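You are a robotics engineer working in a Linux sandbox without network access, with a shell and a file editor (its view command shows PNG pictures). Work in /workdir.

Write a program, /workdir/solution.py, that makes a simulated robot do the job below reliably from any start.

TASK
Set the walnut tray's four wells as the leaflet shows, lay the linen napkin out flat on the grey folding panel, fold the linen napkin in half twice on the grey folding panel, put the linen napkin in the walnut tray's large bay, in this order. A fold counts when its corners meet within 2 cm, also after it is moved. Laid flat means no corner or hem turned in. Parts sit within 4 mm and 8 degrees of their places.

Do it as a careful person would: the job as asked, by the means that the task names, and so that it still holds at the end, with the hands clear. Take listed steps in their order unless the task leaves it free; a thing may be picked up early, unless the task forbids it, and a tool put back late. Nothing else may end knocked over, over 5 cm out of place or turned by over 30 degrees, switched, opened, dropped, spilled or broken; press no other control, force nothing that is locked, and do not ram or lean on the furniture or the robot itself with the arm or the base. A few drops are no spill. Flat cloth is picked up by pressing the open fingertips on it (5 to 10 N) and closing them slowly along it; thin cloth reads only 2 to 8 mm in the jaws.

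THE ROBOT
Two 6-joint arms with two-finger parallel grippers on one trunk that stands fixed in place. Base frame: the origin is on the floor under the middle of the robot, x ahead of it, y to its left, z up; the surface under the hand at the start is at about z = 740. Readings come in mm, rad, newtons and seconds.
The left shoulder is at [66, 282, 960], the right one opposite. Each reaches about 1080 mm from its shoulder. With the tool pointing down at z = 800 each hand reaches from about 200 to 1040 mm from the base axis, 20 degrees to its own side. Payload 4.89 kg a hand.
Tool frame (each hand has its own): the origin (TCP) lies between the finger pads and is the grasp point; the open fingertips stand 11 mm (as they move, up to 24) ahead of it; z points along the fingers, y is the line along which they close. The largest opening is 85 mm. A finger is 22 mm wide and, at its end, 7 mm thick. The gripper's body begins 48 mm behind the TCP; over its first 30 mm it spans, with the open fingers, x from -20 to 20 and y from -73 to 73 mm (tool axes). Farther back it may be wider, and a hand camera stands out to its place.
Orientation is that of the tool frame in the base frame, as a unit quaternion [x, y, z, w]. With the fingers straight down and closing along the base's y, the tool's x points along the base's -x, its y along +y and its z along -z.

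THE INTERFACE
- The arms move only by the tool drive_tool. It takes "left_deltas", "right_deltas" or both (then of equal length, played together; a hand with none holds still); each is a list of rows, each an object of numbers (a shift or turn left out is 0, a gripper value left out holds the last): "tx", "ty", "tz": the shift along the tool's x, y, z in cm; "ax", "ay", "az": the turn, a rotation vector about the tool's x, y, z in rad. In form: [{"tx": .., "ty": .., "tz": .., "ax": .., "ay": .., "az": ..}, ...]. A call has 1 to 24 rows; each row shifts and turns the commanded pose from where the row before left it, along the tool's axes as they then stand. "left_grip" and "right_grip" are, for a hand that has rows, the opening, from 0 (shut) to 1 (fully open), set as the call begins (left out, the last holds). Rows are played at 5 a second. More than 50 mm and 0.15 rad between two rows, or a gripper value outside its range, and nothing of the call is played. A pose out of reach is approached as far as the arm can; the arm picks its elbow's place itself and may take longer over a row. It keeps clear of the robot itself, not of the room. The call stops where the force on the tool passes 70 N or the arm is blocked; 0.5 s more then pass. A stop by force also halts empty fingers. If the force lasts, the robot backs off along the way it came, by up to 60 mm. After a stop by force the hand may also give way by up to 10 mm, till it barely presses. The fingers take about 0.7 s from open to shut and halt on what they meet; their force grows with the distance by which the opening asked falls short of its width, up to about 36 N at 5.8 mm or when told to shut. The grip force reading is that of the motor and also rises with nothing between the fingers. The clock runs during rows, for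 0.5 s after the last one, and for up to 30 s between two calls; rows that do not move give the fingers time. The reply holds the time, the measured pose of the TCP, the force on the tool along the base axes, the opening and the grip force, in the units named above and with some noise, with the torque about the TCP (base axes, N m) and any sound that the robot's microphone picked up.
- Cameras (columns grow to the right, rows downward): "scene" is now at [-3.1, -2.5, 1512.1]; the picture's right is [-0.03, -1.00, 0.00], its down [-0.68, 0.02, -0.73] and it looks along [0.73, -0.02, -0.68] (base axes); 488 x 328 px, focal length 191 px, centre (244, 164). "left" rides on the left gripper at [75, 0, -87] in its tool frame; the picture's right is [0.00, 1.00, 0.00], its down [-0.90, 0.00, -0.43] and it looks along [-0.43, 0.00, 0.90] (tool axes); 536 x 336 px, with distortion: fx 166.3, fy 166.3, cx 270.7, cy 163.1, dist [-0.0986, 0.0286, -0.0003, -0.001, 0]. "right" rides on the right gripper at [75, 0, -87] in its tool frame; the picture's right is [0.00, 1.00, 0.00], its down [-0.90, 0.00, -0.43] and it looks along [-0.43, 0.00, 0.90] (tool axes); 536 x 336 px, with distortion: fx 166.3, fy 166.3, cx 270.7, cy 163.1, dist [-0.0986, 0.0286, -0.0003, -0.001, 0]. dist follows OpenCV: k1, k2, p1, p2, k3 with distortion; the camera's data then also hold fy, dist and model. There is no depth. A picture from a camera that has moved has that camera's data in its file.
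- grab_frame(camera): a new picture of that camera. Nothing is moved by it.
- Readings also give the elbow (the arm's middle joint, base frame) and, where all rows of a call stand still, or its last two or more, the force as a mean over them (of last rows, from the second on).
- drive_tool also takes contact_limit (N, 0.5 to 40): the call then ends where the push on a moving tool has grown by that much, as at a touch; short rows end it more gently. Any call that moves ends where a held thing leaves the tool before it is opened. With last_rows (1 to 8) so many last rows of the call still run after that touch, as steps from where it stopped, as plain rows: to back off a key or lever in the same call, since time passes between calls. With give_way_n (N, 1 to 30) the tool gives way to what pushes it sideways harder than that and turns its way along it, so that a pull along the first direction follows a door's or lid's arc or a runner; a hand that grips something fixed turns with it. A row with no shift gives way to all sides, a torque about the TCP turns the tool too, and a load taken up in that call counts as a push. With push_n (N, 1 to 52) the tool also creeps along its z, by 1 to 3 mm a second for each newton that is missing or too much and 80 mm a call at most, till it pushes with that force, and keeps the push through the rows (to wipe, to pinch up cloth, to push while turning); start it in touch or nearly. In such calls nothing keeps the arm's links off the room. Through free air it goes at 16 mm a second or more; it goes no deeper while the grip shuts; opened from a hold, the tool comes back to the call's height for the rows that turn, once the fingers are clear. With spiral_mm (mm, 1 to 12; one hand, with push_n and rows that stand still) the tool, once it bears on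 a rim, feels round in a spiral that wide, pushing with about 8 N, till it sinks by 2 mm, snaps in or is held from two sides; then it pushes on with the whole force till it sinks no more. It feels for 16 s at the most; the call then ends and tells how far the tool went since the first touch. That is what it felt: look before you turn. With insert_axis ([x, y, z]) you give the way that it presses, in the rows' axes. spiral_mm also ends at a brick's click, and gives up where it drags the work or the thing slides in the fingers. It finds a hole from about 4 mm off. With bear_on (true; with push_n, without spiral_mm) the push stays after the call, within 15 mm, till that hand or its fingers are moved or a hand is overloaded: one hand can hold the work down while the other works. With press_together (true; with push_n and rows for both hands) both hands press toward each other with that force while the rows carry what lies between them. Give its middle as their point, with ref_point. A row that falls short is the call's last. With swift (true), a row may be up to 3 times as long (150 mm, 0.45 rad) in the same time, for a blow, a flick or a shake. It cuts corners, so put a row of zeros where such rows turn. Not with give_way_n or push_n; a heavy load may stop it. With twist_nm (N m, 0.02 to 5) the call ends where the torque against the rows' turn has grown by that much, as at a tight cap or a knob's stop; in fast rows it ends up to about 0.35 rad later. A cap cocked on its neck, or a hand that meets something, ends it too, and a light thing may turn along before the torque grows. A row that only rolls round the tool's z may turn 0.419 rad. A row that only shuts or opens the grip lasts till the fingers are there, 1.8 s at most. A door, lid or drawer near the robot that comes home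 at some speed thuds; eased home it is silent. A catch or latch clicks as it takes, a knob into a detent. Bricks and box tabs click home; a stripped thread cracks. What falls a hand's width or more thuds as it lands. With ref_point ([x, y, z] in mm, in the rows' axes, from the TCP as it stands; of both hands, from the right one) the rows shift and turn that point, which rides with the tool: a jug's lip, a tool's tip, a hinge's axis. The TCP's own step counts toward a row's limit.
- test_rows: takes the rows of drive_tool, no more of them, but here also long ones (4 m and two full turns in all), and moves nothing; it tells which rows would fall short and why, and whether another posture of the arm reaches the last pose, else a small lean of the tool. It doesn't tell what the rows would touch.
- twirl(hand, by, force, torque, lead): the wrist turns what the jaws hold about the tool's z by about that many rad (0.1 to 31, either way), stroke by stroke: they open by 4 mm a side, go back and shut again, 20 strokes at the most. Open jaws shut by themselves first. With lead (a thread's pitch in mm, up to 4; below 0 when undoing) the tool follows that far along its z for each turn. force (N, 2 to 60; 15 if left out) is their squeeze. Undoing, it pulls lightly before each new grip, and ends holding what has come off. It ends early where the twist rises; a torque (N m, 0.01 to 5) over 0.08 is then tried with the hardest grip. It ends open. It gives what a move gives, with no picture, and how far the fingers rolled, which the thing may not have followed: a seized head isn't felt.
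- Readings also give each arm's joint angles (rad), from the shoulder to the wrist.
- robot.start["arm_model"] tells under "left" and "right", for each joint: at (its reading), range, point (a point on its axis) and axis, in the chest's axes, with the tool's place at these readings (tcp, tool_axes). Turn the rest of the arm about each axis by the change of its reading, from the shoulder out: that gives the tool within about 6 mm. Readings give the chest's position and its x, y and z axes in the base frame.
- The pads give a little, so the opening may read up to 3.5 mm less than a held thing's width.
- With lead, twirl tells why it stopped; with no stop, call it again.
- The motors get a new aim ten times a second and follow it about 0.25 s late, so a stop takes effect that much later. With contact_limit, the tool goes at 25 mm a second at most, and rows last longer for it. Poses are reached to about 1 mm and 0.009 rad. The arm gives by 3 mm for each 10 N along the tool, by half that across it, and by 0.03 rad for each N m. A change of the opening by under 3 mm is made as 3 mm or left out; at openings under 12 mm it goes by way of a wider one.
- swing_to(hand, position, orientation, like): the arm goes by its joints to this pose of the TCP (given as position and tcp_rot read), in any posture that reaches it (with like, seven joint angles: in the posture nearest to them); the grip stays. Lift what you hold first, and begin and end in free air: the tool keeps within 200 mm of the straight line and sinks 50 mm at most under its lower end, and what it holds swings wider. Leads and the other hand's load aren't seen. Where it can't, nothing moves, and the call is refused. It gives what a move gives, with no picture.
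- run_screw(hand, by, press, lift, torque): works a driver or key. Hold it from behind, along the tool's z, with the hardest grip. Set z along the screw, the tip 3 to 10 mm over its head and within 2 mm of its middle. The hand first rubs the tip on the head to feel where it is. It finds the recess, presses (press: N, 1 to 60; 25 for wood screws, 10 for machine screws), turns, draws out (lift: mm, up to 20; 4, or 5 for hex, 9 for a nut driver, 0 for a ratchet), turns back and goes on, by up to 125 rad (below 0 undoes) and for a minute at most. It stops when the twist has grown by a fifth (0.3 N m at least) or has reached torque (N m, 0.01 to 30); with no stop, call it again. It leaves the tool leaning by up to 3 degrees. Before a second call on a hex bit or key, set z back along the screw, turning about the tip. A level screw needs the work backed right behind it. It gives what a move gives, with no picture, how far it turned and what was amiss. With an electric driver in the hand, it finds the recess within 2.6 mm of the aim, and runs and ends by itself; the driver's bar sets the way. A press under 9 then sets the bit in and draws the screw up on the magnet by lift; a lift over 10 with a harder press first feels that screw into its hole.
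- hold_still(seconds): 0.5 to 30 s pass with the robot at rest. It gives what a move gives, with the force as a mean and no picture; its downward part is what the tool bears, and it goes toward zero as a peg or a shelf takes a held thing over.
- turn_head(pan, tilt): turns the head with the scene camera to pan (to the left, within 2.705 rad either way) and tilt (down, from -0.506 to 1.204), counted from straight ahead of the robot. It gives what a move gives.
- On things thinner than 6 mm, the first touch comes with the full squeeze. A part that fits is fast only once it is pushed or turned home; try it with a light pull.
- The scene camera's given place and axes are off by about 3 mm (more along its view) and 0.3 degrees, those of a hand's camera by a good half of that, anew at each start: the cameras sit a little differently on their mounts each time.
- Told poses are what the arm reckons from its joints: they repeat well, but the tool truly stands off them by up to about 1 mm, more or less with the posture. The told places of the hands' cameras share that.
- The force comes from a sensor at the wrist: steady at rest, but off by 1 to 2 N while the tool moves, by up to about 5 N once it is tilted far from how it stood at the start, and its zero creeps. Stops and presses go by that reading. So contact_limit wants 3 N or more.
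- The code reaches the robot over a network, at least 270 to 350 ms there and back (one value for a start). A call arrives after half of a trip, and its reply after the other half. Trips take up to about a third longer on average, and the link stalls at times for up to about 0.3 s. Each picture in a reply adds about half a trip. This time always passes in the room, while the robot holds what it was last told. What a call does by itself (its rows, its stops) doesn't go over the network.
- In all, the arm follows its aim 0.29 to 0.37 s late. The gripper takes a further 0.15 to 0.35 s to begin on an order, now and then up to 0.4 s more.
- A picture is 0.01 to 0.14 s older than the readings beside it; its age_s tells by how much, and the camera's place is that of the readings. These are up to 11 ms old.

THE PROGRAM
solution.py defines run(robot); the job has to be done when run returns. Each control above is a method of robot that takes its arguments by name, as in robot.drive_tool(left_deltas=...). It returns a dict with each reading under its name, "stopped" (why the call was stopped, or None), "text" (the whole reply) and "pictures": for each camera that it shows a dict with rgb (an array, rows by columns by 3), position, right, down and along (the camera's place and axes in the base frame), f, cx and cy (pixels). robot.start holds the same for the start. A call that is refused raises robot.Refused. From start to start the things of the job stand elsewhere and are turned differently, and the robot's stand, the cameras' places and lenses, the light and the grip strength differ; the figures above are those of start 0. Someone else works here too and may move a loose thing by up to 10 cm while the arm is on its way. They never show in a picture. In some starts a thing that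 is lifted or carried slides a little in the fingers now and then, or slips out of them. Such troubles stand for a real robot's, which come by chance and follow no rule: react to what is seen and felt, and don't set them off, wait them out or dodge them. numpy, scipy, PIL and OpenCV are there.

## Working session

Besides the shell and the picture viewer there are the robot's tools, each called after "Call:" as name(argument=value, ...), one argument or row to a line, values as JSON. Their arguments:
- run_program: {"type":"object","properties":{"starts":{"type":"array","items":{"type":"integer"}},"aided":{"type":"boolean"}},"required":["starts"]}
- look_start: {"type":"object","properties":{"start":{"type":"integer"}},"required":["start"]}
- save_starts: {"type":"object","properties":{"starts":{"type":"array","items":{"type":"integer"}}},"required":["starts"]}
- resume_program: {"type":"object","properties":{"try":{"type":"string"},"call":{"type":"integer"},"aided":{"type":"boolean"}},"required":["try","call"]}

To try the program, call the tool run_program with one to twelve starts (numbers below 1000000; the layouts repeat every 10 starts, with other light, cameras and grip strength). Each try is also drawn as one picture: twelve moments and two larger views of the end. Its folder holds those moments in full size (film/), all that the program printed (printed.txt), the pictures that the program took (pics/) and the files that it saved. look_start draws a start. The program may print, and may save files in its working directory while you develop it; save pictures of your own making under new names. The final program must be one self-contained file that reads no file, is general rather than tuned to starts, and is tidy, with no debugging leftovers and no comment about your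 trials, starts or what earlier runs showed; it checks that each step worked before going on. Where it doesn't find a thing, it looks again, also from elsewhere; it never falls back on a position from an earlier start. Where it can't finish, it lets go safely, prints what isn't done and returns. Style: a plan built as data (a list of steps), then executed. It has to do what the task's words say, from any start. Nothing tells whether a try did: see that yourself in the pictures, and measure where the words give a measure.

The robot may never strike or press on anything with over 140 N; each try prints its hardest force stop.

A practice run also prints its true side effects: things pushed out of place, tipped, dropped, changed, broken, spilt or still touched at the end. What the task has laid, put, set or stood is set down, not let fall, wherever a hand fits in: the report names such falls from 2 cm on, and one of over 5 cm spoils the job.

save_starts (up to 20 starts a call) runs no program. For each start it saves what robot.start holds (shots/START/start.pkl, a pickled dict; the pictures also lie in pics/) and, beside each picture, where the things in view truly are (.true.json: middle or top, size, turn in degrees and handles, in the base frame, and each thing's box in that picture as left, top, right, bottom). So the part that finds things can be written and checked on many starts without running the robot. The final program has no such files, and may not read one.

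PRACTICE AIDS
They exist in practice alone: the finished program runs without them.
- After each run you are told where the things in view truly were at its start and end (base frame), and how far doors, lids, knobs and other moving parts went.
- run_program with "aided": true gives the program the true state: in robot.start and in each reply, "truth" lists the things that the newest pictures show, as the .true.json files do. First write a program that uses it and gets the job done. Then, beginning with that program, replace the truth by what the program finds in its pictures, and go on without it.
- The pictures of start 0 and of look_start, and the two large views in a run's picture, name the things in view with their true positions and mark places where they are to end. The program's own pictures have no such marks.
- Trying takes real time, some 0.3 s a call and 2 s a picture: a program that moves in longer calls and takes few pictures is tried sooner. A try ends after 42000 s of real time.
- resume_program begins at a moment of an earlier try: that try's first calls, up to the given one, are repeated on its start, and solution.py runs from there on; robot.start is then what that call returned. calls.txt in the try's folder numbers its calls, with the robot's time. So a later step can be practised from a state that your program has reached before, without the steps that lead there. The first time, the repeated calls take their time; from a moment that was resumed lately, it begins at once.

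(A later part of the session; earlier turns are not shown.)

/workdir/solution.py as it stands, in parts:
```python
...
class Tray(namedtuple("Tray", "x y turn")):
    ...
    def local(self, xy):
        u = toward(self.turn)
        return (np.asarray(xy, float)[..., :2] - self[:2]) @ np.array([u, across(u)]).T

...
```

Call:
run_program(
  starts=[807,808,809,810,811,812,813,814,815,816,817,818],
)

```text
start 807: the program ran to its end; ended at 790 s after 431 calls; force stops 0; side effects: none; picture: runs/069_start807/film.png
truly, at the start (base frame, mm): walnut tray middle [810.0, -435.0, 748.0], turned -41.0 degrees; espresso tumbler middle [857.0, 275.0, 768.0], turned -41.0 degrees; mousse glass middle [633.0, 32.0, 769.0], turned 148.0 degrees; fluted cake middle [757.0, 32.0, 765.0], turned 88.0 degrees; pistachio macaron middle [604.0, 108.0, 754.0], turned -10.0 degrees; raspberry macaron middle [753.0, 128.0, 756.0], turned 7.0 degrees; linen napkin middle [999.0, 136.0, 748.0], its own corners [[973.0, 1.0, 741.0], [862.0, 36.0, 742.0], [950.0, 297.0, 741.0], [1085.0, 242.0, 741.0]], 48% lying open; grey folding panel top [830.0, -200.0, 740.0], turned 0.0 degrees; walnut tray's large bay top [835.0, -406.0, 747.0], turned -41.0 degrees; slate platter middle [716.0, 140.0, 742.0], turned -94.0 degrees
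truly, at the end (base frame, mm): walnut tray middle [811.0, -437.0, 748.0], turned -39.0 degrees; espresso tumbler middle [664.0, -469.0, 775.0], turned -41.0 degrees; mousse glass middle [716.0, -511.0, 773.0], turned 152.0 degrees; fluted cake middle [760.0, -550.0, 767.0], turned 86.0 degrees; pistachio macaron middle [810.0, -586.0, 758.0], turned -8.0 degrees; raspberry macaron middle [808.0, -586.0, 781.0], turned 9.0 degrees; linen napkin middle [839.0, -404.0, 750.0], its own corners [[849.0, -512.0, 750.0], [850.0, -507.0, 754.0], [844.0, -504.0, 752.0], [853.0, -510.0, 749.0]], 26% lying open; grey folding panel top [830.0, -200.0, 740.0], turned 0.0 degrees; walnut tray's large bay top [835.0, -407.0, 747.0], turned -39.0 degrees; slate platter middle [716.0, 140.0, 742.0], turned -94.0 degrees
All steps are done.

start 808: the program ran to its end; ended at 746 s after 413 calls; force stops 0; side effects: none; picture: runs/069_start808/film.png
truly, at the start (base frame, mm): walnut tray middle [816.0, -458.0, 748.0], turned 109.0 degrees; espresso tumbler middle [789.0, 337.0, 773.0], turned -90.0 degrees; mousse glass middle [599.0, 54.0, 766.0], turned 38.0 degrees; fluted cake middle [695.0, 462.0, 760.0], turned 17.0 degrees; pistachio macaron middle [692.0, 348.0, 756.0], turned -86.0 degrees; raspberry macaron middle [627.0, 279.0, 755.0], turned 132.0 degrees; linen napkin middle [982.0, 348.0, 749.0], its own corners [[939.0, 210.0, 741.0], [831.0, 276.0, 741.0], [968.0, 517.0, 741.0], [1094.0, 436.0, 741.0]], 48% lying open; grey folding panel top [830.0, -50.0, 740.0], turned 0.0 degrees; walnut tray's large bay top [780.0, -470.0, 747.0], turned 109.0 degrees; slate platter middle [730.0, 272.0, 742.0], turned -90.0 degrees
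truly, at the end (base frame, mm): walnut tray middle [816.0, -458.0, 748.0], turned 109.0 degrees; espresso tumbler middle [957.0, -509.0, 775.0], turned -90.0 degrees; mousse glass middle [937.0, -447.0, 773.0], turned 39.0 degrees; fluted cake middle [918.0, -389.0, 767.0], turned 16.0 degrees; pistachio macaron middle [898.0, -330.0, 758.0], turned -85.0 degrees; raspberry macaron middle [898.0, -331.0, 781.0], turned 133.0 degrees; linen napkin middle [767.0, -475.0, 750.0], its own corners [[721.0, -572.0, 752.0], [724.0, -570.0, 755.0], [720.0, -565.0, 753.0], [725.0, -575.0, 749.0]], 26% lying open; grey folding panel top [830.0, -50.0, 740.0], turned 0.0 degrees; walnut tray's large bay top [780.0, -470.0, 747.0], turned 109.0 degrees; slate platter middle [743.0, 271.0, 742.0], turned -90.0 degrees
All steps are done.

start 809: the program ran to its end; ended at 752 s after 382 calls; force stops 0; side effects: none; picture: runs/069_start809/film.png
truly, at the start (base frame, mm): walnut tray middle [842.0, -484.0, 748.0], turned 113.0 degrees; espresso tumbler middle [660.0, 376.0, 772.0], turned 55.0 degrees; mousse glass middle [790.0, 420.0, 766.0], turned -88.0 degrees; fluted cake middle [619.0, 277.0, 764.0], turned -73.0 degrees; pistachio macaron middle [748.0, 249.0, 756.0], turned -48.0 degrees; raspberry macaron middle [638.0, 191.0, 756.0], turned 59.0 degrees; linen napkin middle [1016.0, 359.0, 750.0], its own corners [[1024.0, 215.0, 741.0], [899.0, 247.0, 741.0], [954.0, 509.0, 768.0], [1092.0, 484.0, 741.0]], 43% lying open; grey folding panel top [830.0, -50.0, 740.0], turned 0.0 degrees; walnut tray's large bay top [807.0, -499.0, 747.0], turned 113.0 degrees; slate platter middle [728.0, 264.0, 742.0], turned -92.0 degrees
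truly, at the end (base frame, mm): walnut tray middle [842.0, -484.0, 748.0], turned 113.0 degrees; espresso tumbler middle [986.0, -524.0, 775.0], turned 55.0 degrees; mousse glass middle [962.0, -465.0, 773.0], turned -85.0 degrees; fluted cake middle [937.0, -408.0, 767.0], turned -75.0 degrees; pistachio macaron middle [914.0, -352.0, 758.0], turned -49.0 degrees; raspberry macaron middle [914.0, -352.0, 781.0], turned 58.0 degrees; linen napkin middle [795.0, -508.0, 750.0], its own corners [[755.0, -607.0, 755.0], [757.0, -603.0, 755.0], [755.0, -599.0, 754.0], [759.0, -608.0, 750.0]], 26% lying open; grey folding panel top [830.0, -50.0, 740.0], turned 0.0 degrees; walnut tray's large bay top [807.0, -499.0, 747.0], turned 113.0 degrees; slate platter middle [741.0, 273.0, 742.0], turned -98.0 degrees
All steps are done.

start 810: the program ran to its end; ended at 822 s after 443 calls; force stops 0; side effects: none; picture: runs/069_start810/film.png
truly, at the start (base frame, mm): walnut tray middle [814.0, -429.0, 748.0], turned 92.0 degrees; espresso tumbler middle [742.0, 311.0, 773.0], turned -92.0 degrees; mousse glass middle [641.0, 291.0, 771.0], turned -137.0 degrees; fluted cake middle [738.0, 148.0, 765.0], turned -48.0 degrees; pistachio macaron middle [805.0, 165.0, 756.0], turned -179.0 degrees; raspberry macaron middle [764.0, 431.0, 751.0], turned -95.0 degrees; linen napkin middle [1008.0, 349.0, 749.0], its own corners [[986.0, 214.0, 741.0], [872.0, 244.0, 742.0], [1000.0, 499.0, 777.0], [1082.0, 463.0, 741.0]], 45% lying open; grey folding panel top [830.0, -100.0, 740.0], turned 0.0 degrees; walnut tray's large bay top [776.0, -431.0, 747.0], turned 92.0 degrees; slate platter middle [730.0, 215.0, 742.0], turned -90.0 degrees
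truly, at the end (base frame, mm): walnut tray middle [814.0, -429.0, 748.0], turned 92.0 degrees; espresso tumbler middle [935.0, -519.0, 775.0], turned -92.0 degrees; mousse glass middle [933.0, -454.0, 773.0], turned -138.0 degrees; fluted cake middle [931.0, -392.0, 767.0], turned -44.0 degrees; pistachio macaron middle [930.0, -333.0, 758.0], turned -178.0 degrees; raspberry macaron middle [928.0, -333.0, 781.0], turned -97.0 degrees; linen napkin middle [764.0, -433.0, 750.0], its own corners [[690.0, -513.0, 752.0], [691.0, -505.0, 754.0], [692.0, -504.0, 755.0], [693.0, -513.0, 748.0]], 26% lying open; grey folding panel top [830.0, -100.0, 740.0], turned 0.0 degrees; walnut tray's large bay top [776.0, -431.0, 747.0], turned 92.0 degrees; slate platter middle [746.0, 213.0, 742.0], turned -90.0 degrees
All steps are done.

start 811: the program ran to its end; ended at 752 s after 395 calls; force stops 0; side effects: none; picture: runs/069_start811/film.png
truly, at the start (base frame, mm): walnut tray middle [846.0, -443.0, 748.0], turned -48.0 degrees; espresso tumbler middle [787.0, 299.0, 768.0], turned -165.0 degrees; mousse glass middle [602.0, 34.0, 769.0], turned 90.0 degrees; fluted cake middle [635.0, 100.0, 765.0], turned -130.0 degrees; pistachio macaron middle [720.0, 43.0, 756.0], turned -65.0 degrees; raspberry macaron middle [702.0, 174.0, 756.0], turned -157.0 degrees; linen napkin middle [991.0, 209.0, 748.0], its own corners [[961.0, 67.0, 741.0], [845.0, 124.0, 742.0], [969.0, 378.0, 741.0], [1105.0, 307.0, 741.0]], 48% lying open; grey folding panel top [830.0, -200.0, 740.0], turned 0.0 degrees; walnut tray's large bay top [874.0, -417.0, 747.0], turned -48.0 degrees; slate platter middle [718.0, 116.0, 742.0], turned -94.0 degrees
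truly, at the end (base frame, mm): walnut tray middle [847.0, -445.0, 748.0], turned -47.0 degrees; espresso tumbler middle [697.0, -455.0, 775.0], turned -164.0 degrees; mousse glass middle [741.0, -503.0, 773.0], turned 92.0 degrees; fluted cake middle [783.0, -548.0, 767.0], turned -129.0 degrees; pistachio macaron middle [825.0, -593.0, 758.0], turned -64.0 degrees; raspberry macaron middle [824.0, -593.0, 781.0], turned -156.0 degrees; linen napkin middle [880.0, -418.0, 750.0], its own corners [[874.0, -525.0, 756.0], [877.0, -520.0, 755.0], [874.0, -518.0, 755.0], [881.0, -525.0, 749.0]], 27% lying open; grey folding panel top [830.0, -200.0, 740.0], turned 0.0 degrees; walnut tray's large bay top [875.0, -419.0, 747.0], turned -47.0 degrees; slate platter middle [727.0, 125.0, 742.0], turned -98.0 degrees
All steps are done.

start 812: the program ran to its end; ended at 854 s after 442 calls; force stops 0; side effects: none; picture: runs/069_start812/film.png
truly, at the start (base frame, mm): walnut tray middle [864.0, -445.0, 748.0], turned 147.0 degrees; espresso tumbler middle [759.0, 170.0, 773.0], turned -72.0 degrees; mousse glass middle [687.0, 55.0, 771.0], turned -111.0 degrees; fluted cake middle [657.0, 146.0, 765.0], turned 28.0 degrees; pistachio macaron middle [782.0, 32.0, 756.0], turned -172.0 degrees; raspberry macaron middle [762.0, 287.0, 751.0], turned -29.0 degrees; linen napkin middle [960.0, 204.0, 749.0], its own corners [[986.0, 64.0, 741.0], [855.0, 73.0, 743.0], [875.0, 351.0, 741.0], [1062.0, 333.0, 741.0]], 47% lying open; grey folding panel top [830.0, -200.0, 740.0], turned 0.0 degrees; walnut tray's large bay top [844.0, -476.0, 747.0], turned 147.0 degrees; slate platter middle [717.0, 128.0, 742.0], turned -89.0 degrees
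truly, at the end (base frame, mm): walnut tray middle [866.0, -445.0, 748.0], turned 146.0 degrees; espresso tumbler middle [1011.0, -400.0, 775.0], turned -73.0 degrees; mousse glass middle [957.0, -363.0, 773.0], turned -112.0 degrees; fluted cake middle [906.0, -329.0, 767.0], turned 27.0 degrees; pistachio macaron middle [856.0, -296.0, 758.0], turned -172.0 degrees; raspberry macaron middle [856.0, -297.0, 781.0], turned -30.0 degrees; linen napkin middle [839.0, -488.0, 750.0], its own corners [[866.0, -592.0, 754.0], [857.0, -590.0, 755.0], [856.0, -589.0, 756.0], [865.0, -594.0, 748.0]], 26% lying open; grey folding panel top [830.0, -200.0, 740.0], turned 0.0 degrees; walnut tray's large bay top [845.0, -477.0, 747.0], turned 146.0 degrees; slate platter middle [731.0, 128.0, 742.0], turned -89.0 degrees
All steps are done.

start 813: the program ran to its end; ended at 852 s after 443 calls; force stops 0; side effects: none; picture: runs/069_start813/film.png
truly, at the start (base frame, mm): walnut tray middle [772.0, -373.0, 748.0], turned -165.0 degrees; espresso tumbler middle [630.0, 159.0, 773.0], turned -65.0 degrees; mousse glass middle [868.0, 385.0, 766.0], turned -80.0 degrees; fluted cake middle [795.0, 299.0, 765.0], turned -19.0 degrees; pistachio macaron middle [800.0, 197.0, 756.0], turned 2.0 degrees; raspberry macaron middle [770.0, 423.0, 751.0], turned -126.0 degrees; linen napkin middle [999.0, 253.0, 750.0], its own corners [[973.0, 112.0, 741.0], [855.0, 163.0, 742.0], [1002.0, 404.0, 778.0], [1095.0, 357.0, 741.0]], 44% lying open; grey folding panel top [830.0, -100.0, 740.0], turned 0.0 degrees; walnut tray's large bay top [782.0, -410.0, 747.0], turned -165.0 degrees; slate platter middle [715.0, 230.0, 742.0], turned -90.0 degrees
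truly, at the end (base frame, mm): walnut tray middle [772.0, -414.0, 748.0], turned -165.0 degrees; espresso tumbler middle [832.0, -276.0, 775.0], turned -64.0 degrees; mousse glass middle [770.0, -292.0, 773.0], turned -80.0 degrees; fluted cake middle [711.0, -308.0, 767.0], turned -19.0 degrees; pistachio macaron middle [651.0, -324.0, 758.0], turned 2.0 degrees; raspberry macaron middle [651.0, -324.0, 781.0], turned -125.0 degrees; linen napkin middle [780.0, -460.0, 750.0], its own corners [[727.0, -554.0, 753.0], [731.0, -553.0, 754.0], [729.0, -547.0, 753.0], [732.0, -556.0, 750.0]], 26% lying open; grey folding panel top [830.0, -100.0, 740.0], turned 0.0 degrees; walnut tray's large bay top [782.0, -450.0, 747.0], turned -165.0 degrees; slate platter middle [715.0, 230.0, 742.0], turned -90.0 degrees
All steps are done.

start 814: the program ran to its end; ended at 729 s after 407 calls; force stops 0; side effects: none; picture: runs/069_start814/film.png
truly, at the start (base frame, mm): walnut tray middle [831.0, -428.0, 748.0], turned 103.0 degrees; espresso tumbler middle [789.0, 310.0, 773.0], turned 23.0 degrees; mousse glass middle [645.0, 137.0, 771.0], turned 39.0 degrees; fluted cake middle [797.0, 220.0, 765.0], turned 148.0 degrees; pistachio macaron middle [643.0, 223.0, 756.0], turned 111.0 degrees; raspberry macaron middle [724.0, 409.0, 751.0], turned 125.0 degrees; linen napkin middle [983.0, 324.0, 749.0], its own corners [[999.0, 182.0, 741.0], [868.0, 201.0, 742.0], [905.0, 474.0, 741.0], [1053.0, 450.0, 741.0]], 48% lying open; grey folding panel top [830.0, -100.0, 740.0], turned 0.0 degrees; walnut tray's large bay top [794.0, -437.0, 747.0], turned 103.0 degrees; slate platter middle [716.0, 220.0, 742.0], turned -95.0 degrees
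truly, at the end (base frame, mm): walnut tray middle [831.0, -428.0, 748.0], turned 103.0 degrees; espresso tumbler middle [965.0, -494.0, 775.0], turned 24.0 degrees; mousse glass middle [952.0, -430.0, 773.0], turned 39.0 degrees; fluted cake middle [939.0, -370.0, 767.0], turned 146.0 degrees; pistachio macaron middle [926.0, -312.0, 758.0], turned 112.0 degrees; raspberry macaron middle [926.0, -311.0, 781.0], turned 124.0 degrees; linen napkin middle [780.0, -441.0, 750.0], its own corners [[722.0, -532.0, 753.0], [725.0, -532.0, 754.0], [726.0, -526.0, 754.0], [727.0, -534.0, 749.0]], 26% lying open; grey folding panel top [830.0, -100.0, 740.0], turned 0.0 degrees; walnut tray's large bay top [794.0, -437.0, 747.0], turned 103.0 degrees; slate platter middle [724.0, 229.0, 742.0], turned -99.0 degrees
All steps are done.

start 815: the program ran to its end; ended at 769 s after 401 calls; force stops 0; side effects: none; picture: runs/069_start815/film.png
truly, at the start (base frame, mm): walnut tray middle [811.0, -616.0, 748.0], turned 164.0 degrees; espresso tumbler middle [720.0, 334.0, 768.0], turned 173.0 degrees; mousse glass middle [609.0, -87.0, 766.0], turned 150.0 degrees; fluted cake middle [707.0, 234.0, 764.0], turned -36.0 degrees; pistachio macaron middle [858.0, 271.0, 751.0], turned -173.0 degrees; raspberry macaron middle [648.0, 72.0, 756.0], turned 34.0 degrees; linen napkin middle [978.0, 216.0, 748.0], its own corners [[1019.0, 77.0, 741.0], [892.0, 69.0, 742.0], [875.0, 354.0, 741.0], [1034.0, 354.0, 741.0]], 49% lying open; grey folding panel top [830.0, -200.0, 740.0], turned 0.0 degrees; walnut tray's large bay top [800.0, -653.0, 747.0], turned 164.0 degrees; slate platter middle [717.0, 121.0, 742.0], turned -89.0 degrees
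truly, at the end (base frame, mm): walnut tray middle [811.0, -616.0, 748.0], turned 164.0 degrees; espresso tumbler middle [932.0, -528.0, 775.0], turned 173.0 degrees; mousse glass middle [871.0, -510.0, 773.0], turned 150.0 degrees; fluted cake middle [811.0, -493.0, 767.0], turned -99.0 degrees; pistachio macaron middle [752.0, -477.0, 758.0], turned -174.0 degrees; raspberry macaron middle [753.0, -476.0, 781.0], turned 34.0 degrees; linen napkin middle [794.0, -663.0, 750.0], its own corners [[700.0, -712.0, 753.0], [703.0, -713.0, 756.0], [704.0, -711.0, 756.0], [703.0, -717.0, 750.0]], 26% lying open; grey folding panel top [830.0, -200.0, 740.0], turned 0.0 degrees; walnut tray's large bay top [800.0, -653.0, 747.0], turned 164.0 degrees; slate platter middle [726.0, 128.0, 742.0], turned -94.0 degrees
All steps are done.

start 816: the program ran to its end; ended at 696 s after 362 calls; force stops 0; side effects: none; picture: runs/069_start816/film.png
truly, at the start (base frame, mm): walnut tray middle [848.0, -434.0, 748.0], turned -95.0 degrees; espresso tumbler middle [689.0, 170.0, 773.0], turned -63.0 degrees; mousse glass middle [649.0, 73.0, 771.0], turned -56.0 degrees; fluted cake middle [645.0, 261.0, 760.0], turned 33.0 degrees; pistachio macaron middle [768.0, 23.0, 756.0], turned 18.0 degrees; raspberry macaron middle [715.0, 279.0, 751.0], turned 82.0 degrees; linen napkin middle [1011.0, 180.0, 751.0], its own corners [[1025.0, 38.0, 741.0], [896.0, 54.0, 742.0], [937.0, 335.0, 741.0], [1088.0, 306.0, 742.0]], 47% lying open; grey folding panel top [830.0, -200.0, 740.0], turned 0.0 degrees; walnut tray's large bay top [886.0, -438.0, 747.0], turned -95.0 degrees; slate platter middle [723.0, 110.0, 742.0], turned -89.0 degrees
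truly, at the end (base frame, mm): walnut tray middle [848.0, -473.0, 748.0], turned -95.0 degrees; espresso tumbler middle [739.0, -370.0, 775.0], turned -63.0 degrees; mousse glass middle [734.0, -435.0, 773.0], turned -56.0 degrees; fluted cake middle [728.0, -496.0, 767.0], turned 33.0 degrees; pistachio macaron middle [723.0, -558.0, 758.0], turned 17.0 degrees; raspberry macaron middle [724.0, -556.0, 781.0], turned 81.0 degrees; linen napkin middle [891.0, -475.0, 750.0], its own corners [[808.0, -543.0, 755.0], [812.0, -542.0, 756.0], [812.0, -537.0, 754.0], [824.0, -539.0, 751.0]], 26% lying open; grey folding panel top [830.0, -200.0, 740.0], turned 0.0 degrees; walnut tray's large bay top [886.0, -476.0, 747.0], turned -95.0 degrees; slate platter middle [732.0, 117.0, 742.0], turned -93.0 degrees
All steps are done.

start 817: the program ran to its end; ended at 896 s after 471 calls; force stops 0; side effects: none; picture: runs/069_start817/film.png
truly, at the start (base frame, mm): walnut tray middle [810.0, -435.0, 748.0], turned -41.0 degrees; espresso tumbler middle [857.0, 275.0, 768.0], turned -41.0 degrees; mousse glass middle [633.0, 32.0, 769.0], turned 148.0 degrees; fluted cake middle [757.0, 32.0, 765.0], turned 88.0 degrees; pistachio macaron middle [604.0, 108.0, 754.0], turned -10.0 degrees; raspberry macaron middle [753.0, 128.0, 756.0], turned 7.0 degrees; linen napkin middle [999.0, 136.0, 748.0], its own corners [[973.0, 1.0, 741.0], [862.0, 36.0, 742.0], [950.0, 297.0, 741.0], [1085.0, 242.0, 741.0]], 48% lying open; grey folding panel top [830.0, -200.0, 740.0], turned 0.0 degrees; walnut tray's large bay top [835.0, -406.0, 747.0], turned -41.0 degrees; slate platter middle [716.0, 140.0, 742.0], turned -94.0 degrees
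truly, at the end (base frame, mm): walnut tray middle [812.0, -438.0, 748.0], turned -40.0 degrees; espresso tumbler middle [665.0, -467.0, 775.0], turned -41.0 degrees; mousse glass middle [714.0, -509.0, 773.0], turned 151.0 degrees; fluted cake middle [761.0, -550.0, 767.0], turned 62.0 degrees; pistachio macaron middle [808.0, -589.0, 758.0], turned -8.0 degrees; raspberry macaron middle [808.0, -590.0, 781.0], turned 3.0 degrees; linen napkin middle [844.0, -406.0, 750.0], its own corners [[854.0, -516.0, 749.0], [848.0, -510.0, 754.0], [848.0, -509.0, 755.0], [858.0, -512.0, 748.0]], 27% lying open; grey folding panel top [830.0, -200.0, 740.0], turned 0.0 degrees; walnut tray's large bay top [837.0, -409.0, 747.0], turned -40.0 degrees; slate platter middle [716.0, 140.0, 742.0], turned -94.0 degrees
All steps are done.

start 818: the program ran to its end; ended at 782 s after 407 calls; force stops 0; side effects: none; picture: runs/069_start818/film.png
truly, at the start (base frame, mm): walnut tray middle [816.0, -458.0, 748.0], turned 109.0 degrees; espresso tumbler middle [789.0, 337.0, 773.0], turned -90.0 degrees; mousse glass middle [599.0, 54.0, 766.0], turned 38.0 degrees; fluted cake middle [695.0, 462.0, 760.0], turned 17.0 degrees; pistachio macaron middle [692.0, 348.0, 756.0], turned -86.0 degrees; raspberry macaron middle [627.0, 279.0, 755.0], turned 132.0 degrees; linen napkin middle [982.0, 348.0, 749.0], its own corners [[939.0, 210.0, 741.0], [831.0, 276.0, 741.0], [968.0, 517.0, 741.0], [1094.0, 436.0, 741.0]], 48% lying open; grey folding panel top [830.0, -50.0, 740.0], turned 0.0 degrees; walnut tray's large bay top [780.0, -470.0, 747.0], turned 109.0 degrees; slate platter middle [730.0, 272.0, 742.0], turned -90.0 degrees
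truly, at the end (base frame, mm): walnut tray middle [816.0, -458.0, 748.0], turned 109.0 degrees; espresso tumbler middle [958.0, -508.0, 775.0], turned -90.0 degrees; mousse glass middle [938.0, -448.0, 773.0], turned 38.0 degrees; fluted cake middle [918.0, -389.0, 767.0], turned 16.0 degrees; pistachio macaron middle [899.0, -331.0, 758.0], turned -85.0 degrees; raspberry macaron middle [898.0, -331.0, 781.0], turned 134.0 degrees; linen napkin middle [768.0, -478.0, 750.0], its own corners [[721.0, -576.0, 752.0], [722.0, -570.0, 755.0], [722.0, -568.0, 755.0], [725.0, -577.0, 749.0]], 26% lying open; grey folding panel top [830.0, -50.0, 740.0], turned 0.0 degrees; walnut tray's large bay top [780.0, -470.0, 747.0], turned 109.0 degrees; slate platter middle [743.0, 272.0, 742.0], turned -90.0 degrees
All steps are done.
```

```bash
cd /workdir && cmp solution.py tmp/sol_069.py && echo same && ls runs | tail -13 && ls runs/069_start807 && cat dev/t82.py && echo ---- && cat dev/t83.py && echo ---- && cat dev/t87.py && grep -n "class Tray" -A30 src/b_see.py
```

```text
same
068_start802
069_start807
069_start808
069_start809
069_start810
069_start811
069_start812
069_start813
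069_start814
069_start815
069_start816
069_start817
069_start818
calls.txt
film
film.png
pics
printed.txt
solution.py
import numpy as np,runpy
T=runpy.run_path('solution.py')['Tray']
D={786:((846,-434,-95),[(735,-332),(730,-395),(725,-457),(721,-518),(720,-518)],[[806,-513,752],[808,-508,754],[807,-504,753],[809,-514,748]]),
787:((813,-439,-40),[(664,-468),(714,-510),(761,-550),(808,-589),(807,-589)],[[852,-518,749],[845,-510,755],[846,-510,755],[854,-515,748]]),
788:((816,-458,109),[(959,-507),(937,-449),(918,-390),(899,-331),(899,-333)],[[722,-573,749],[724,-570,756],[724,-566,755],[726,-574,749]]),
789:((842,-484,113),[(987,-525),(963,-465),(938,-408),(915,-351),(914,-352)],[[756,-604,756],[755,-598,757],[756,-598,757],[759,-602,750]]),
790:((814,-429,92),[(936,-518),(933,-455),(931,-394),(928,-332),(929,-331)],[[689,-514,751],[692,-509,754],[692,-507,755],[693,-515,748]]),
791:((847,-443,-47),[(697,-456),(741,-502),(783,-548),(825,-592),(824,-592)],[[876,-522,756],[876,-516,755],[875,-514,755],[884,-522,749]]),
792:((867,-444,147),[(1010,-398),(956,-363),(904,-328),(854,-295),(853,-294)],[[864,-597,755],[865,-591,758],[860,-588,755],[871,-594,748]]),
793:((772,-414,-165),[(831,-276),(769,-291),(708,-307),(650,-324),(651,-325)],[[727,-557,752],[728,-547,755],[729,-548,756],[731,-557,749]]),
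794:((831,-428,103),[(966,-494),(952,-431),(939,-370),(925,-311),(926,-310)],[[723,-535,752],[725,-531,752],[724,-527,753],[728,-536,750]]),
795:((810,-616,164),[(932,-528),(870,-511),(811,-493),(751,-476),(751,-476)],[[697,-714,755],[701,-714,755],[702,-709,754],[700,-718,750]]),
796:((848,-438,-95),[(739,-336),(733,-400),(728,-462),(723,-522),(723,-523)],[[814,-513,753],[815,-507,754],[815,-505,754],[812,-513,749]]),
797:((812,-436,-40),[(665,-466),(715,-508),(762,-548),(808,-586),(808,-586)],[[852,-511,749],[848,-504,754],[845,-503,754],[857,-509,748]])}
for s,(t,P,K) in D.items():
    t=T(*t);K=np.array(K,float)
    print(s,np.linalg.norm(t.local(np.array(P,float))-T.WELLS[[0,1,2,3,3]],axis=1).round(1),'gap',max(np.linalg.norm(a-b) for a in K for b in K).round(1),'in bay',bool(np.all(abs(t.local(K)-T.BAY_MIDDLE)<T.BAY_HALF)))
----
import sys,glob,json,runpy,numpy as np,cv2
sys.path.insert(0,'dev'); from mont import mont; from sh import starts
G=runpy.run_path('solution.py'); run=sys.argv[1]; ims=[]
for st in starts(run):
    L=[]
    for j in sorted(glob.glob(f'runs/{run}_start{st}/pics/*_right.json')):
        c=json.load(open(j)); c=c.get('camera',c) if isinstance(c.get('camera'),dict) else c
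        if abs(c['position'][2]-1110)<6 and not j.endswith('000_right.json'): L.append((j,c))
    out=[]
    for j,c in L[-2:]:
        c['rgb']=cv2.imread(j[:-5]+'.png')[...,::-1]; v=G['View'](c); y=v.origin[1]
        cl=G['find_cloth'](v,(520,y-260),(1060,y+260),743.0); print(st,cl.sides().round(),end=' ')
        X,Y=np.meshgrid(np.arange(940,560,-1.6),np.arange(y+(190 if not out else 110),y-(190 if not out else 110),-1.6),indexing='ij')
        out.append(np.nan_to_num(G['sample'](v,np.stack([X,Y,X*0+742],-1))).clip(0,255).astype(np.uint8)[...,::-1])
    print(); im=np.ascontiguousarray(np.hstack(out)); cv2.putText(im,str(st),(4,16),0,.55,(0,255,0),2); ims.append(im)
mont(ims,cols=3,sc=1.1)
----
import sys,glob,json,runpy,numpy as np,cv2
sys.path.insert(0,'dev'); from mont import mont; from sh import starts
G=runpy.run_path('tmp/pure.py'); ims=[]; rows=[]
for run in sys.argv[1:]:
  for st in starts(run):
    L=[]
    for j in sorted(glob.glob(f'runs/{run}_start{st}/pics/*_right.json')):
        c=json.load(open(j))
        if abs(c['position'][2]-1110)<6 and not j.endswith('000_right.json'): L.append((j,c))
    if len(L)<3: continue
    out=[];b=[]
    for j,c in L[:2]:
        c['rgb']=cv2.imread(j[:-5]+'.png')[...,::-1]; v=G['View'](c); y=v.origin[1]
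        cl=G['find_cloth'](v,(520,y-260),(1060,y+260),743.0); b+=[cl.bluntness()[2],cl.bluntness()[1]]; o=[]
        for k,(a0,a1) in((2,(15,-65)),(1,(65,-15))):
            p=cl.corners[k]; X,Y=np.meshgrid(p[0]+np.arange(45,-15,-.8),p[1]+np.arange(a0,a1,-.8),indexing='ij')
            o.append(np.nan_to_num(G['sample'](v,np.stack([X,Y,X*0+742],-1))).clip(0,255).astype(np.uint8)[...,::-1])
        out.append(np.hstack(o))
    im=np.ascontiguousarray(np.vstack(out)); cv2.putText(im,f'{st} n{len(L)}',(50,14),0,.45,(0,0,0),1); ims.append(cv2.copyMakeBorder(im,0,5,0,5,0)); rows.append(b)
    if len(L)>4 or max(b[2:])>8: print(run,st,len(L),np.round(b))
print(np.percentile(rows,[10,50,90],axis=0).round(1)); mont(ims,cols=7,sc=1)
166:class Tray(namedtuple("Tray", "x y turn")):
167-    """The tray's place. In its own axes the wells run along +u, left to right, and the bay lies toward +v."""
168-
169-    HALF = np.array([128.0, 154.0])
170-    BAY_FROM, BAY_MIDDLE, BAY_HALF = -80.0, (0.0, 38.0), (118.0, 106.0)
171-    FLOOR, BOARD, RIM = TABLE + 7.0, TABLE + 11.0, TABLE + 17.0
172-    WELLS = np.array([[-93.5, -117.5], [-29.0, -117.5], [32.5, -117.5], [93.5, -117.5]])
173-    WELL_RADII = 21.7, 22.7, 22.9, 24.2
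174-
175-    def place(self, uv):
176-        u = toward(self.turn)
177-        return np.array(self[:2]) + np.asarray(uv, float) @ np.array([u, across(u)])
178-
179-    def local(self, xy):
180-        u = toward(self.turn)
181-        return (np.asarray(xy, float)[..., :2] - self[:2]) @ np.array([u, across(u)]).T
182-
183-    def corners(self):
184-        return self.place(self.HALF * np.array([[-1, -1], [1, -1], [1, 1], [-1, 1]]))
185-
186-    def shifts(self, reach, step):
187-        """The tray at the places of a grid round this one."""
188-        steps = np.arange(-reach, reach + step / 2, step)
189-        return [Tray(self.x + dx, self.y + dy, self.turn) for dx, dy in itertools.product(steps, repeat=2)]
190-
191-    def _beside_outline(self, view, width):
192-        """The picture's colours that far inside and outside the tray's outline."""
193-        share = np.linspace(-0.95, 0.95, 50)
194-        normals = np.repeat([[1.0, 0.0], [-1.0, 0.0], [0.0, 1.0], [0.0, -1.0]], len(share), axis=0)
195-        edge = (normals + np.tile(share, 4)[:, None] * abs(normals[:, ::-1])) * self.HALF
196-        wall_shows = np.sum((self.local(view.origin) - edge) * normals, -1) > 0.0
```

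```bash
cd /workdir && cat > dev/t88.py <<'E'
import numpy as np,runpy
T=runpy.run_path('solution.py')['Tray']
D={807:((811,-437,-39),[(664,-469),(716,-511),(760,-550),(810,-586),(808,-586)],[[849,-512,750],[850,-507,754],[844,-504,752],[853,-510,749]]),
808:((816,-458,109),[(957,-509),(937,-447),(918,-389),(898,-330),(898,-331)],[[721,-572,752],[724,-570,755],[720,-565,753],[725,-575,749]]),
809:((842,-484,113),[(986,-524),(962,-465),(937,-408),(914,-352),(914,-352)],[[755,-607,755],[757,-603,755],[755,-599,754],[759,-608,750]]),
810:((814,-429,92),[(935,-519),(933,-454),(931,-392),(930,-333),(928,-333)],[[690,-513,752],[691,-505,754],[692,-504,755],[693,-513,748]]),
811:((847,-445,-47),[(697,-455),(741,-503),(783,-548),(825,-593),(824,-593)],[[874,-525,756],[877,-520,755],[874,-518,755],[881,-525,749]]),
812:((866,-445,146),[(1011,-400),(957,-363),(906,-329),(856,-296),(856,-297)],[[866,-592,754],[857,-590,755],[856,-589,756],[865,-594,748]]),
813:((772,-414,-165),[(832,-276),(770,-292),(711,-308),(651,-324),(651,-324)],[[727,-554,753],[731,-553,754],[729,-547,753],[732,-556,750]]),
814:((831,-428,103),[(965,-494),(952,-430),(939,-370),(926,-312),(926,-311)],[[722,-532,753],[725,-532,754],[726,-526,754],[727,-534,749]]),
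815:((811,-616,164),[(932,-528),(871,-510),(811,-493),(752,-477),(753,-476)],[[700,-712,753],[703,-713,756],[704,-711,756],[703,-717,750]]),
816:((848,-473,-95),[(739,-370),(734,-435),(728,-496),(723,-558),(724,-556)],[[808,-543,755],[812,-542,756],[812,-537,754],[824,-539,751]]),
817:((812,-438,-40),[(665,-467),(714,-509),(761,-550),(808,-589),(808,-590)],[[854,-516,749],[848,-510,754],[848,-509,755],[858,-512,748]]),
818:((816,-458,109),[(958,-508),(938,-448),(918,-389),(899,-331),(898,-331)],[[721,-576,752],[722,-570,755],[722,-568,755],[725,-577,749]])}
for s,(t,P,K) in D.items():
    t=T(*t);K=np.array(K,float)
    print(s,np.linalg.norm(t.local(np.array(P,float))-T.WELLS[[0,1,2,3,3]],axis=1).round(1),'gap',max(np.linalg.norm(a-b) for a in K for b in K).round(1),'in bay',bool(np.all(abs(t.local(K)-T.BAY_MIDDLE)<T.BAY_HALF)))
E
python3 dev/t88.py; python3 dev/t83.py 069 && cp tmp/a.png tmp/flat069.png; python3 dev/t87.py 069 && cp tmp/a.png tmp/corners069.png
```

```text
807 [0.6 1.8 2.6 1.2 2.1] gap 11.2 in bay True
808 [1.  0.5 1.5 1.9 1.4] gap 11.9 in bay True
809 [0.7 0.6 0.5 0.4 0.4] gap 10.6 in bay True
810 [0.7 0.6 0.8 2.4 1.6] gap 11.4 in bay True
811 [1.8 1.  0.9 0.5 1. ] gap 11.6 in bay True
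812 [1.8 1.5 1.3 1.9 2.5] gap 13.0 in bay True
813 [0.3 1.1 1.2 0.8 0.8] gap 9.9 in bay True
814 [2.  0.2 0.8 2.2 1.6] gap 9.5 in bay True
815 [1.5 1.1 1.6 1.5 1.4] gap 8.5 in bay True
816 [0.4 1.2 0.9 2.1 1.2] gap 17.0 in bay True
817 [0.9 0.5 1.2 0.9 1.9] gap 12.6 in bay True
818 [0.5 1.7 1.5 2.4 1.4] gap 11.2 in bay True
807 [308. 311. 303. 303.] 807 [309. 155. 312. 152.] 
808 [305. 312. 304. 305.] 808 [309. 155. 312. 150.] 
809 [303. 309. 303. 308.] 809 [309. 153. 314. 150.] 
810 [306. 310. 305. 302.] 810 [312. 154. 313. 148.] 
811 [300. 309. 300. 303.] 811 [305. 152. 307. 149.] 
812 [306. 312. 306. 306.] 812 [312. 153. 315. 146.] 
813 [301. 308. 298. 297.] 813 [305. 152. 307. 146.] 
814 [311. 314. 304. 304.] 814 [311. 155. 314. 151.] 
815 [303. 311. 304. 303.] 815 [307. 153. 312. 151.] 
816 [305. 309. 295. 309.] 816 [313. 155. 311. 155.] 
817 [302. 312. 304. 303.] 817 [309. 154. 311. 149.] 
818 [304. 313. 302. 301.] 818 [309. 155. 311. 149.] 
[[ 6.  10.   1.   2.5]
 [ 8.9 11.7  2.6  3.1]
 [11.2 13.   3.2  3.8]]
```

View /workdir/tmp/flat069.png

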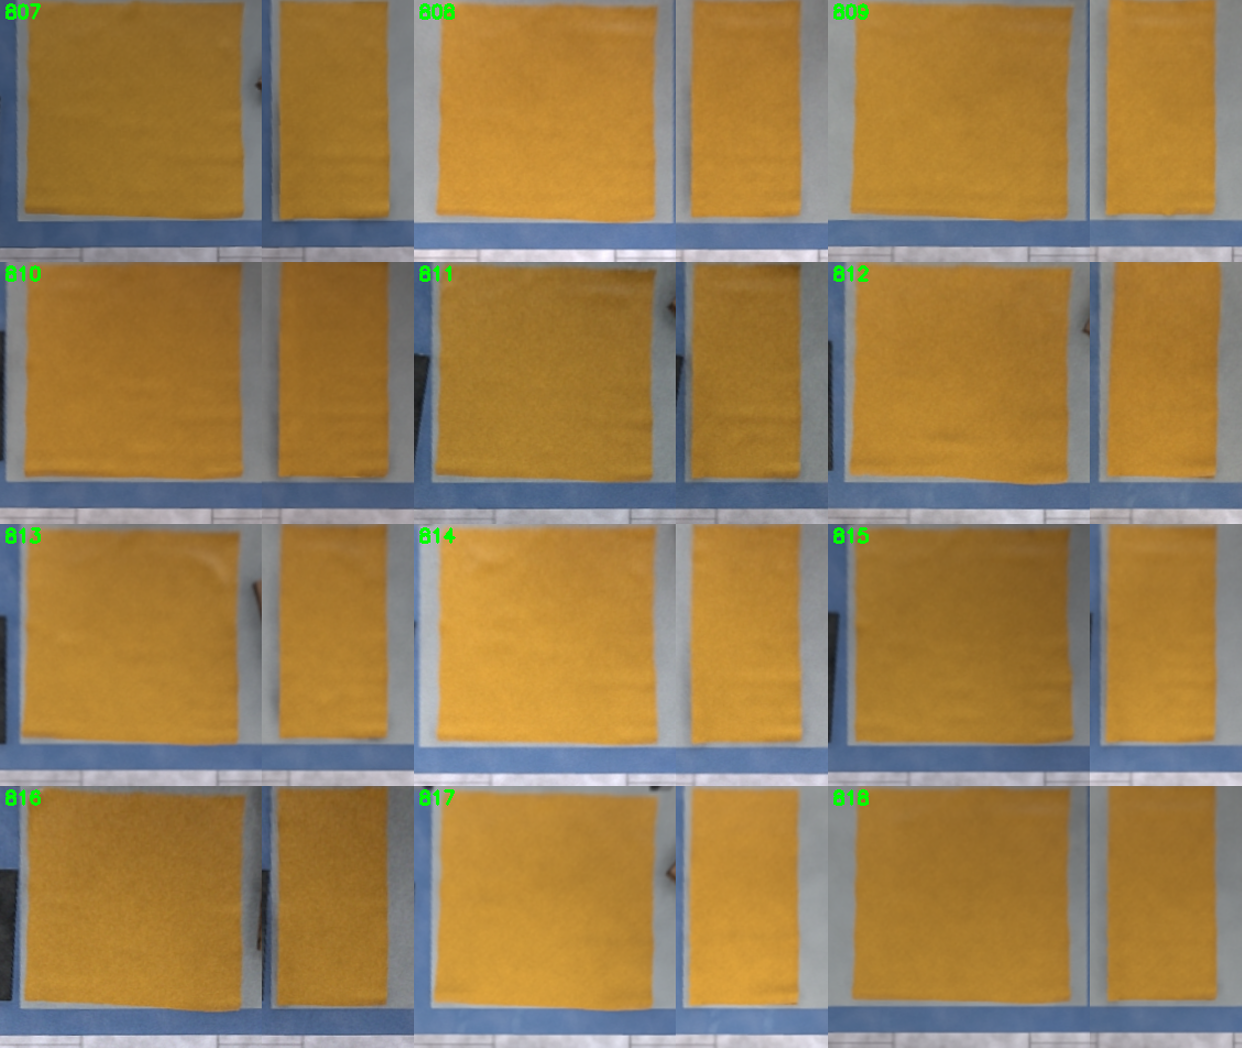

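View /workdir/tmp/corners069.png

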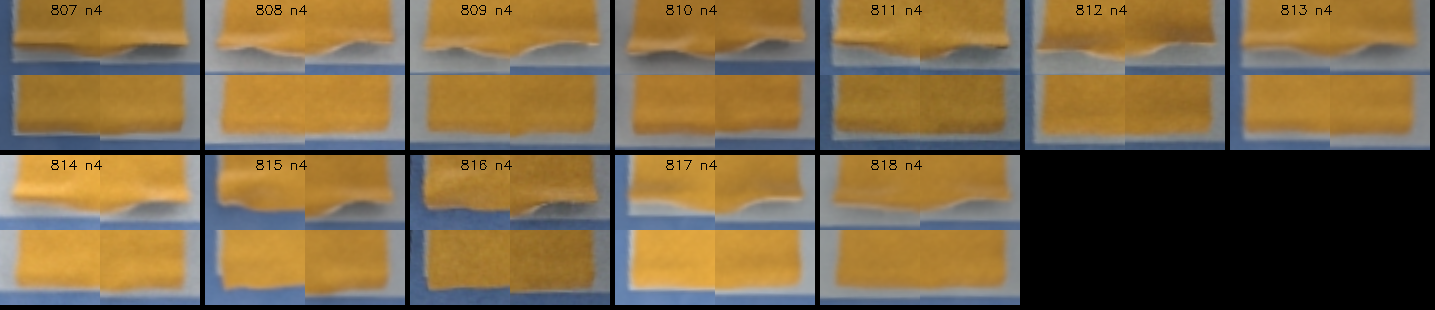

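View /workdir/runs/069_start816/film.png

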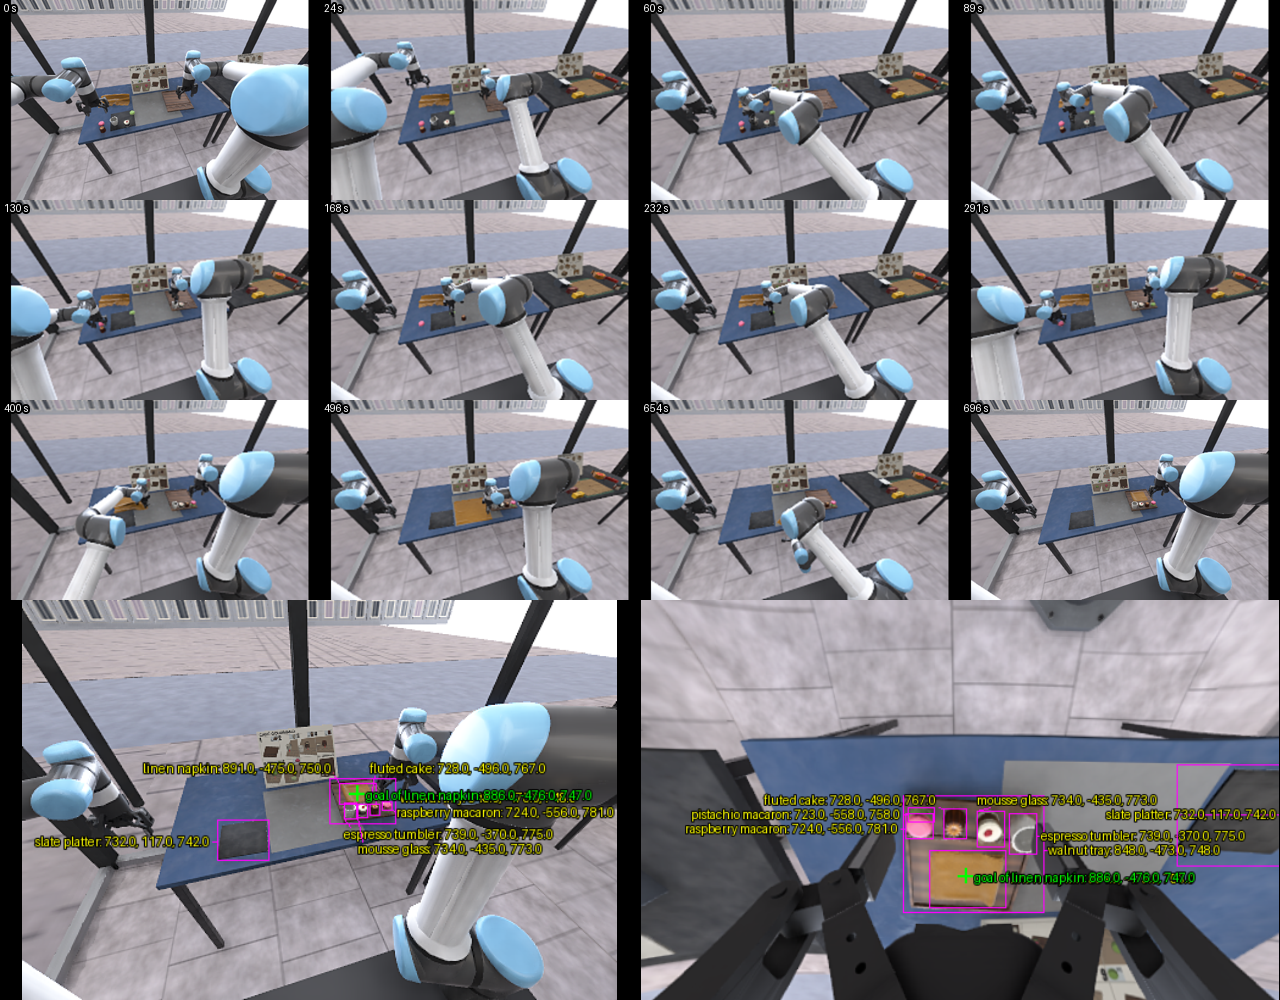

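```bash
cd /workdir && grep -n "def put_tray_back" -B45 -A22 src/c_serve.py | sed -n 1,120p; head -5 runs/069_start817/calls.txt; for d in runs/069_*; do echo $d $(grep -ciE "slip|left the|leaves|thud|lost" $d/calls.txt); done; cat runs/069_*/calls.txt | sed -E 's/[-0-9.]+//g' | sort | uniq -c | sort -rn | head -30
```

```text
131-
132-def best_rim_hold(table, shift):
133-    """The hold on the rim that leaves the hand room and leads the tray by that shift with the least twist."""
134-    tray, obstacles, options = table.tray, table.obstacles(), []
135-    holds = [((side * 123.0, v), yaw) for side in (-1, 1) for v in range(-50, 126, 25) for yaw in (90, -90)]
136-    holds += [((u, 149.0), yaw) for u in range(-100, 101, 25) for yaw in (0, 180)]
137-    for (uv, yaw), lean in itertools.product(holds, range(-24, 25, 8)):
138-        xy, pose = tray.place(uv), rim_hold(tray, uv, yaw, lean)
139-        hand_radius = 10.0 + (obstacles[:, 3] - Tray.RIM) * (1.3 + abs(lean) / 20.0)
140-        roomy = np.all(np.linalg.norm(obstacles[:, :2] - xy, axis=1) > obstacles[:, 2] + hand_radius)
141-        if roomy and pose.at[0] < FARTHEST and can_hold(RIGHT, pose) and can_hold(RIGHT, shifted(pose, shift)):
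142-            options.append((abs(across(xy - tray[:2]) @ unit(shift)) + 2.0 * abs(lean), pose))
143-    if not options:
144-        raise Trouble("the tray's rim is out of reach")
145-    return min(options, key=lambda option: option[0])[1]
146-
147-
148-def slide_tray(table, shift):
149-    """Lead the tray by its rim, and see where that has brought it."""
150-    rig, before, taken = table.rig, table.tray, False
151-    hold = best_rim_hold(table, shift)
152-    table.make_way(RIGHT, hold.at)
153-    rig.travel({RIGHT: raised(hold, 20.0)}, clear=845.0, grip=26.0)
154-    if before.shows_in(rig.view(RIGHT)) and not rig.move(RIGHT, hold, step=8.0, contact_limit=8.0):
155-        rig.stay([RIGHT], 4, grip=0.0)
156-        taken = rig.opening(RIGHT) > 5.0
157-        if taken:
158-            rig.move(RIGHT, shifted(hold, shift), step=5.0, contact_limit=30.0)
159-        rig.stay([RIGHT], 1, grip=26.0)
160-    table.seek_tray()
161-    table.look_at_wells()
162-    if taken:
163-        table.tray_slid_by += np.subtract(table.tray[:2], before[:2])
164-
165-
166-def make_room(table):
167-    """Slide the tray aside where it lies on the part of the panel that the napkin needs."""
168-    for _ in range(4):
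169-        lacking = PANEL_MARGIN + NAPKIN + TRAY_MARGIN - (table.panel[1][1] - table.tray_reach())
170-        if lacking < 8.0:
171-            return
172-        slide_tray(table, np.array([0.0, -lacking]))
173-    raise Trouble("the tray stays in the napkin's way")
174-
175-
176:def put_tray_back(table):
177-    """Undo the tray's shift, unless it was a small one."""
178-    for _ in range(4):
179-        if np.linalg.norm(table.tray_slid_by) < TRAY_MAY_SHIFT:
180-            return
181-        slide_tray(table, -table.tray_slid_by)
182-    raise Trouble("the tray stays out of its place")
183-
184-
185-# ---------------------------------------------------------------- the desserts
186-
187-Sighting = namedtuple("Sighting", "xy foot askew")
188-Held = namedtuple("Held", "hand dessert height yaw lean")
189-Seat = namedtuple("Seat", "offset slant")
190-
191-
192-def hold_pose(dessert, xy, foot, yaw, lean):
193-    """The pose in which the hand holds a dessert that stands at xy with its foot at that height."""
194-    axes = tool_axes(yaw, lean)
195-    lowest = finger_length(dessert.width) * -axes[2, 2] + 11.0 * abs(axes[2, 0])
196-    return Pose(point(xy, foot + dessert.tips + lowest), axes)
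197-
198-
1 2.3 s drive_tool
2 3.6 s drive_tool
3 4.0 s grab_frame
4 6.1 s drive_tool
5 6.5 s grab_frame
runs/069_start807 0
runs/069_start808 0
runs/069_start809 0
runs/069_start810 0
runs/069_start811 0
runs/069_start812 0
runs/069_start813 0
runs/069_start814 0
runs/069_start815 0
runs/069_start816 0
runs/069_start817 0
runs/069_start818 0
   4299   s drive_tool
    698   s grab_frame
```

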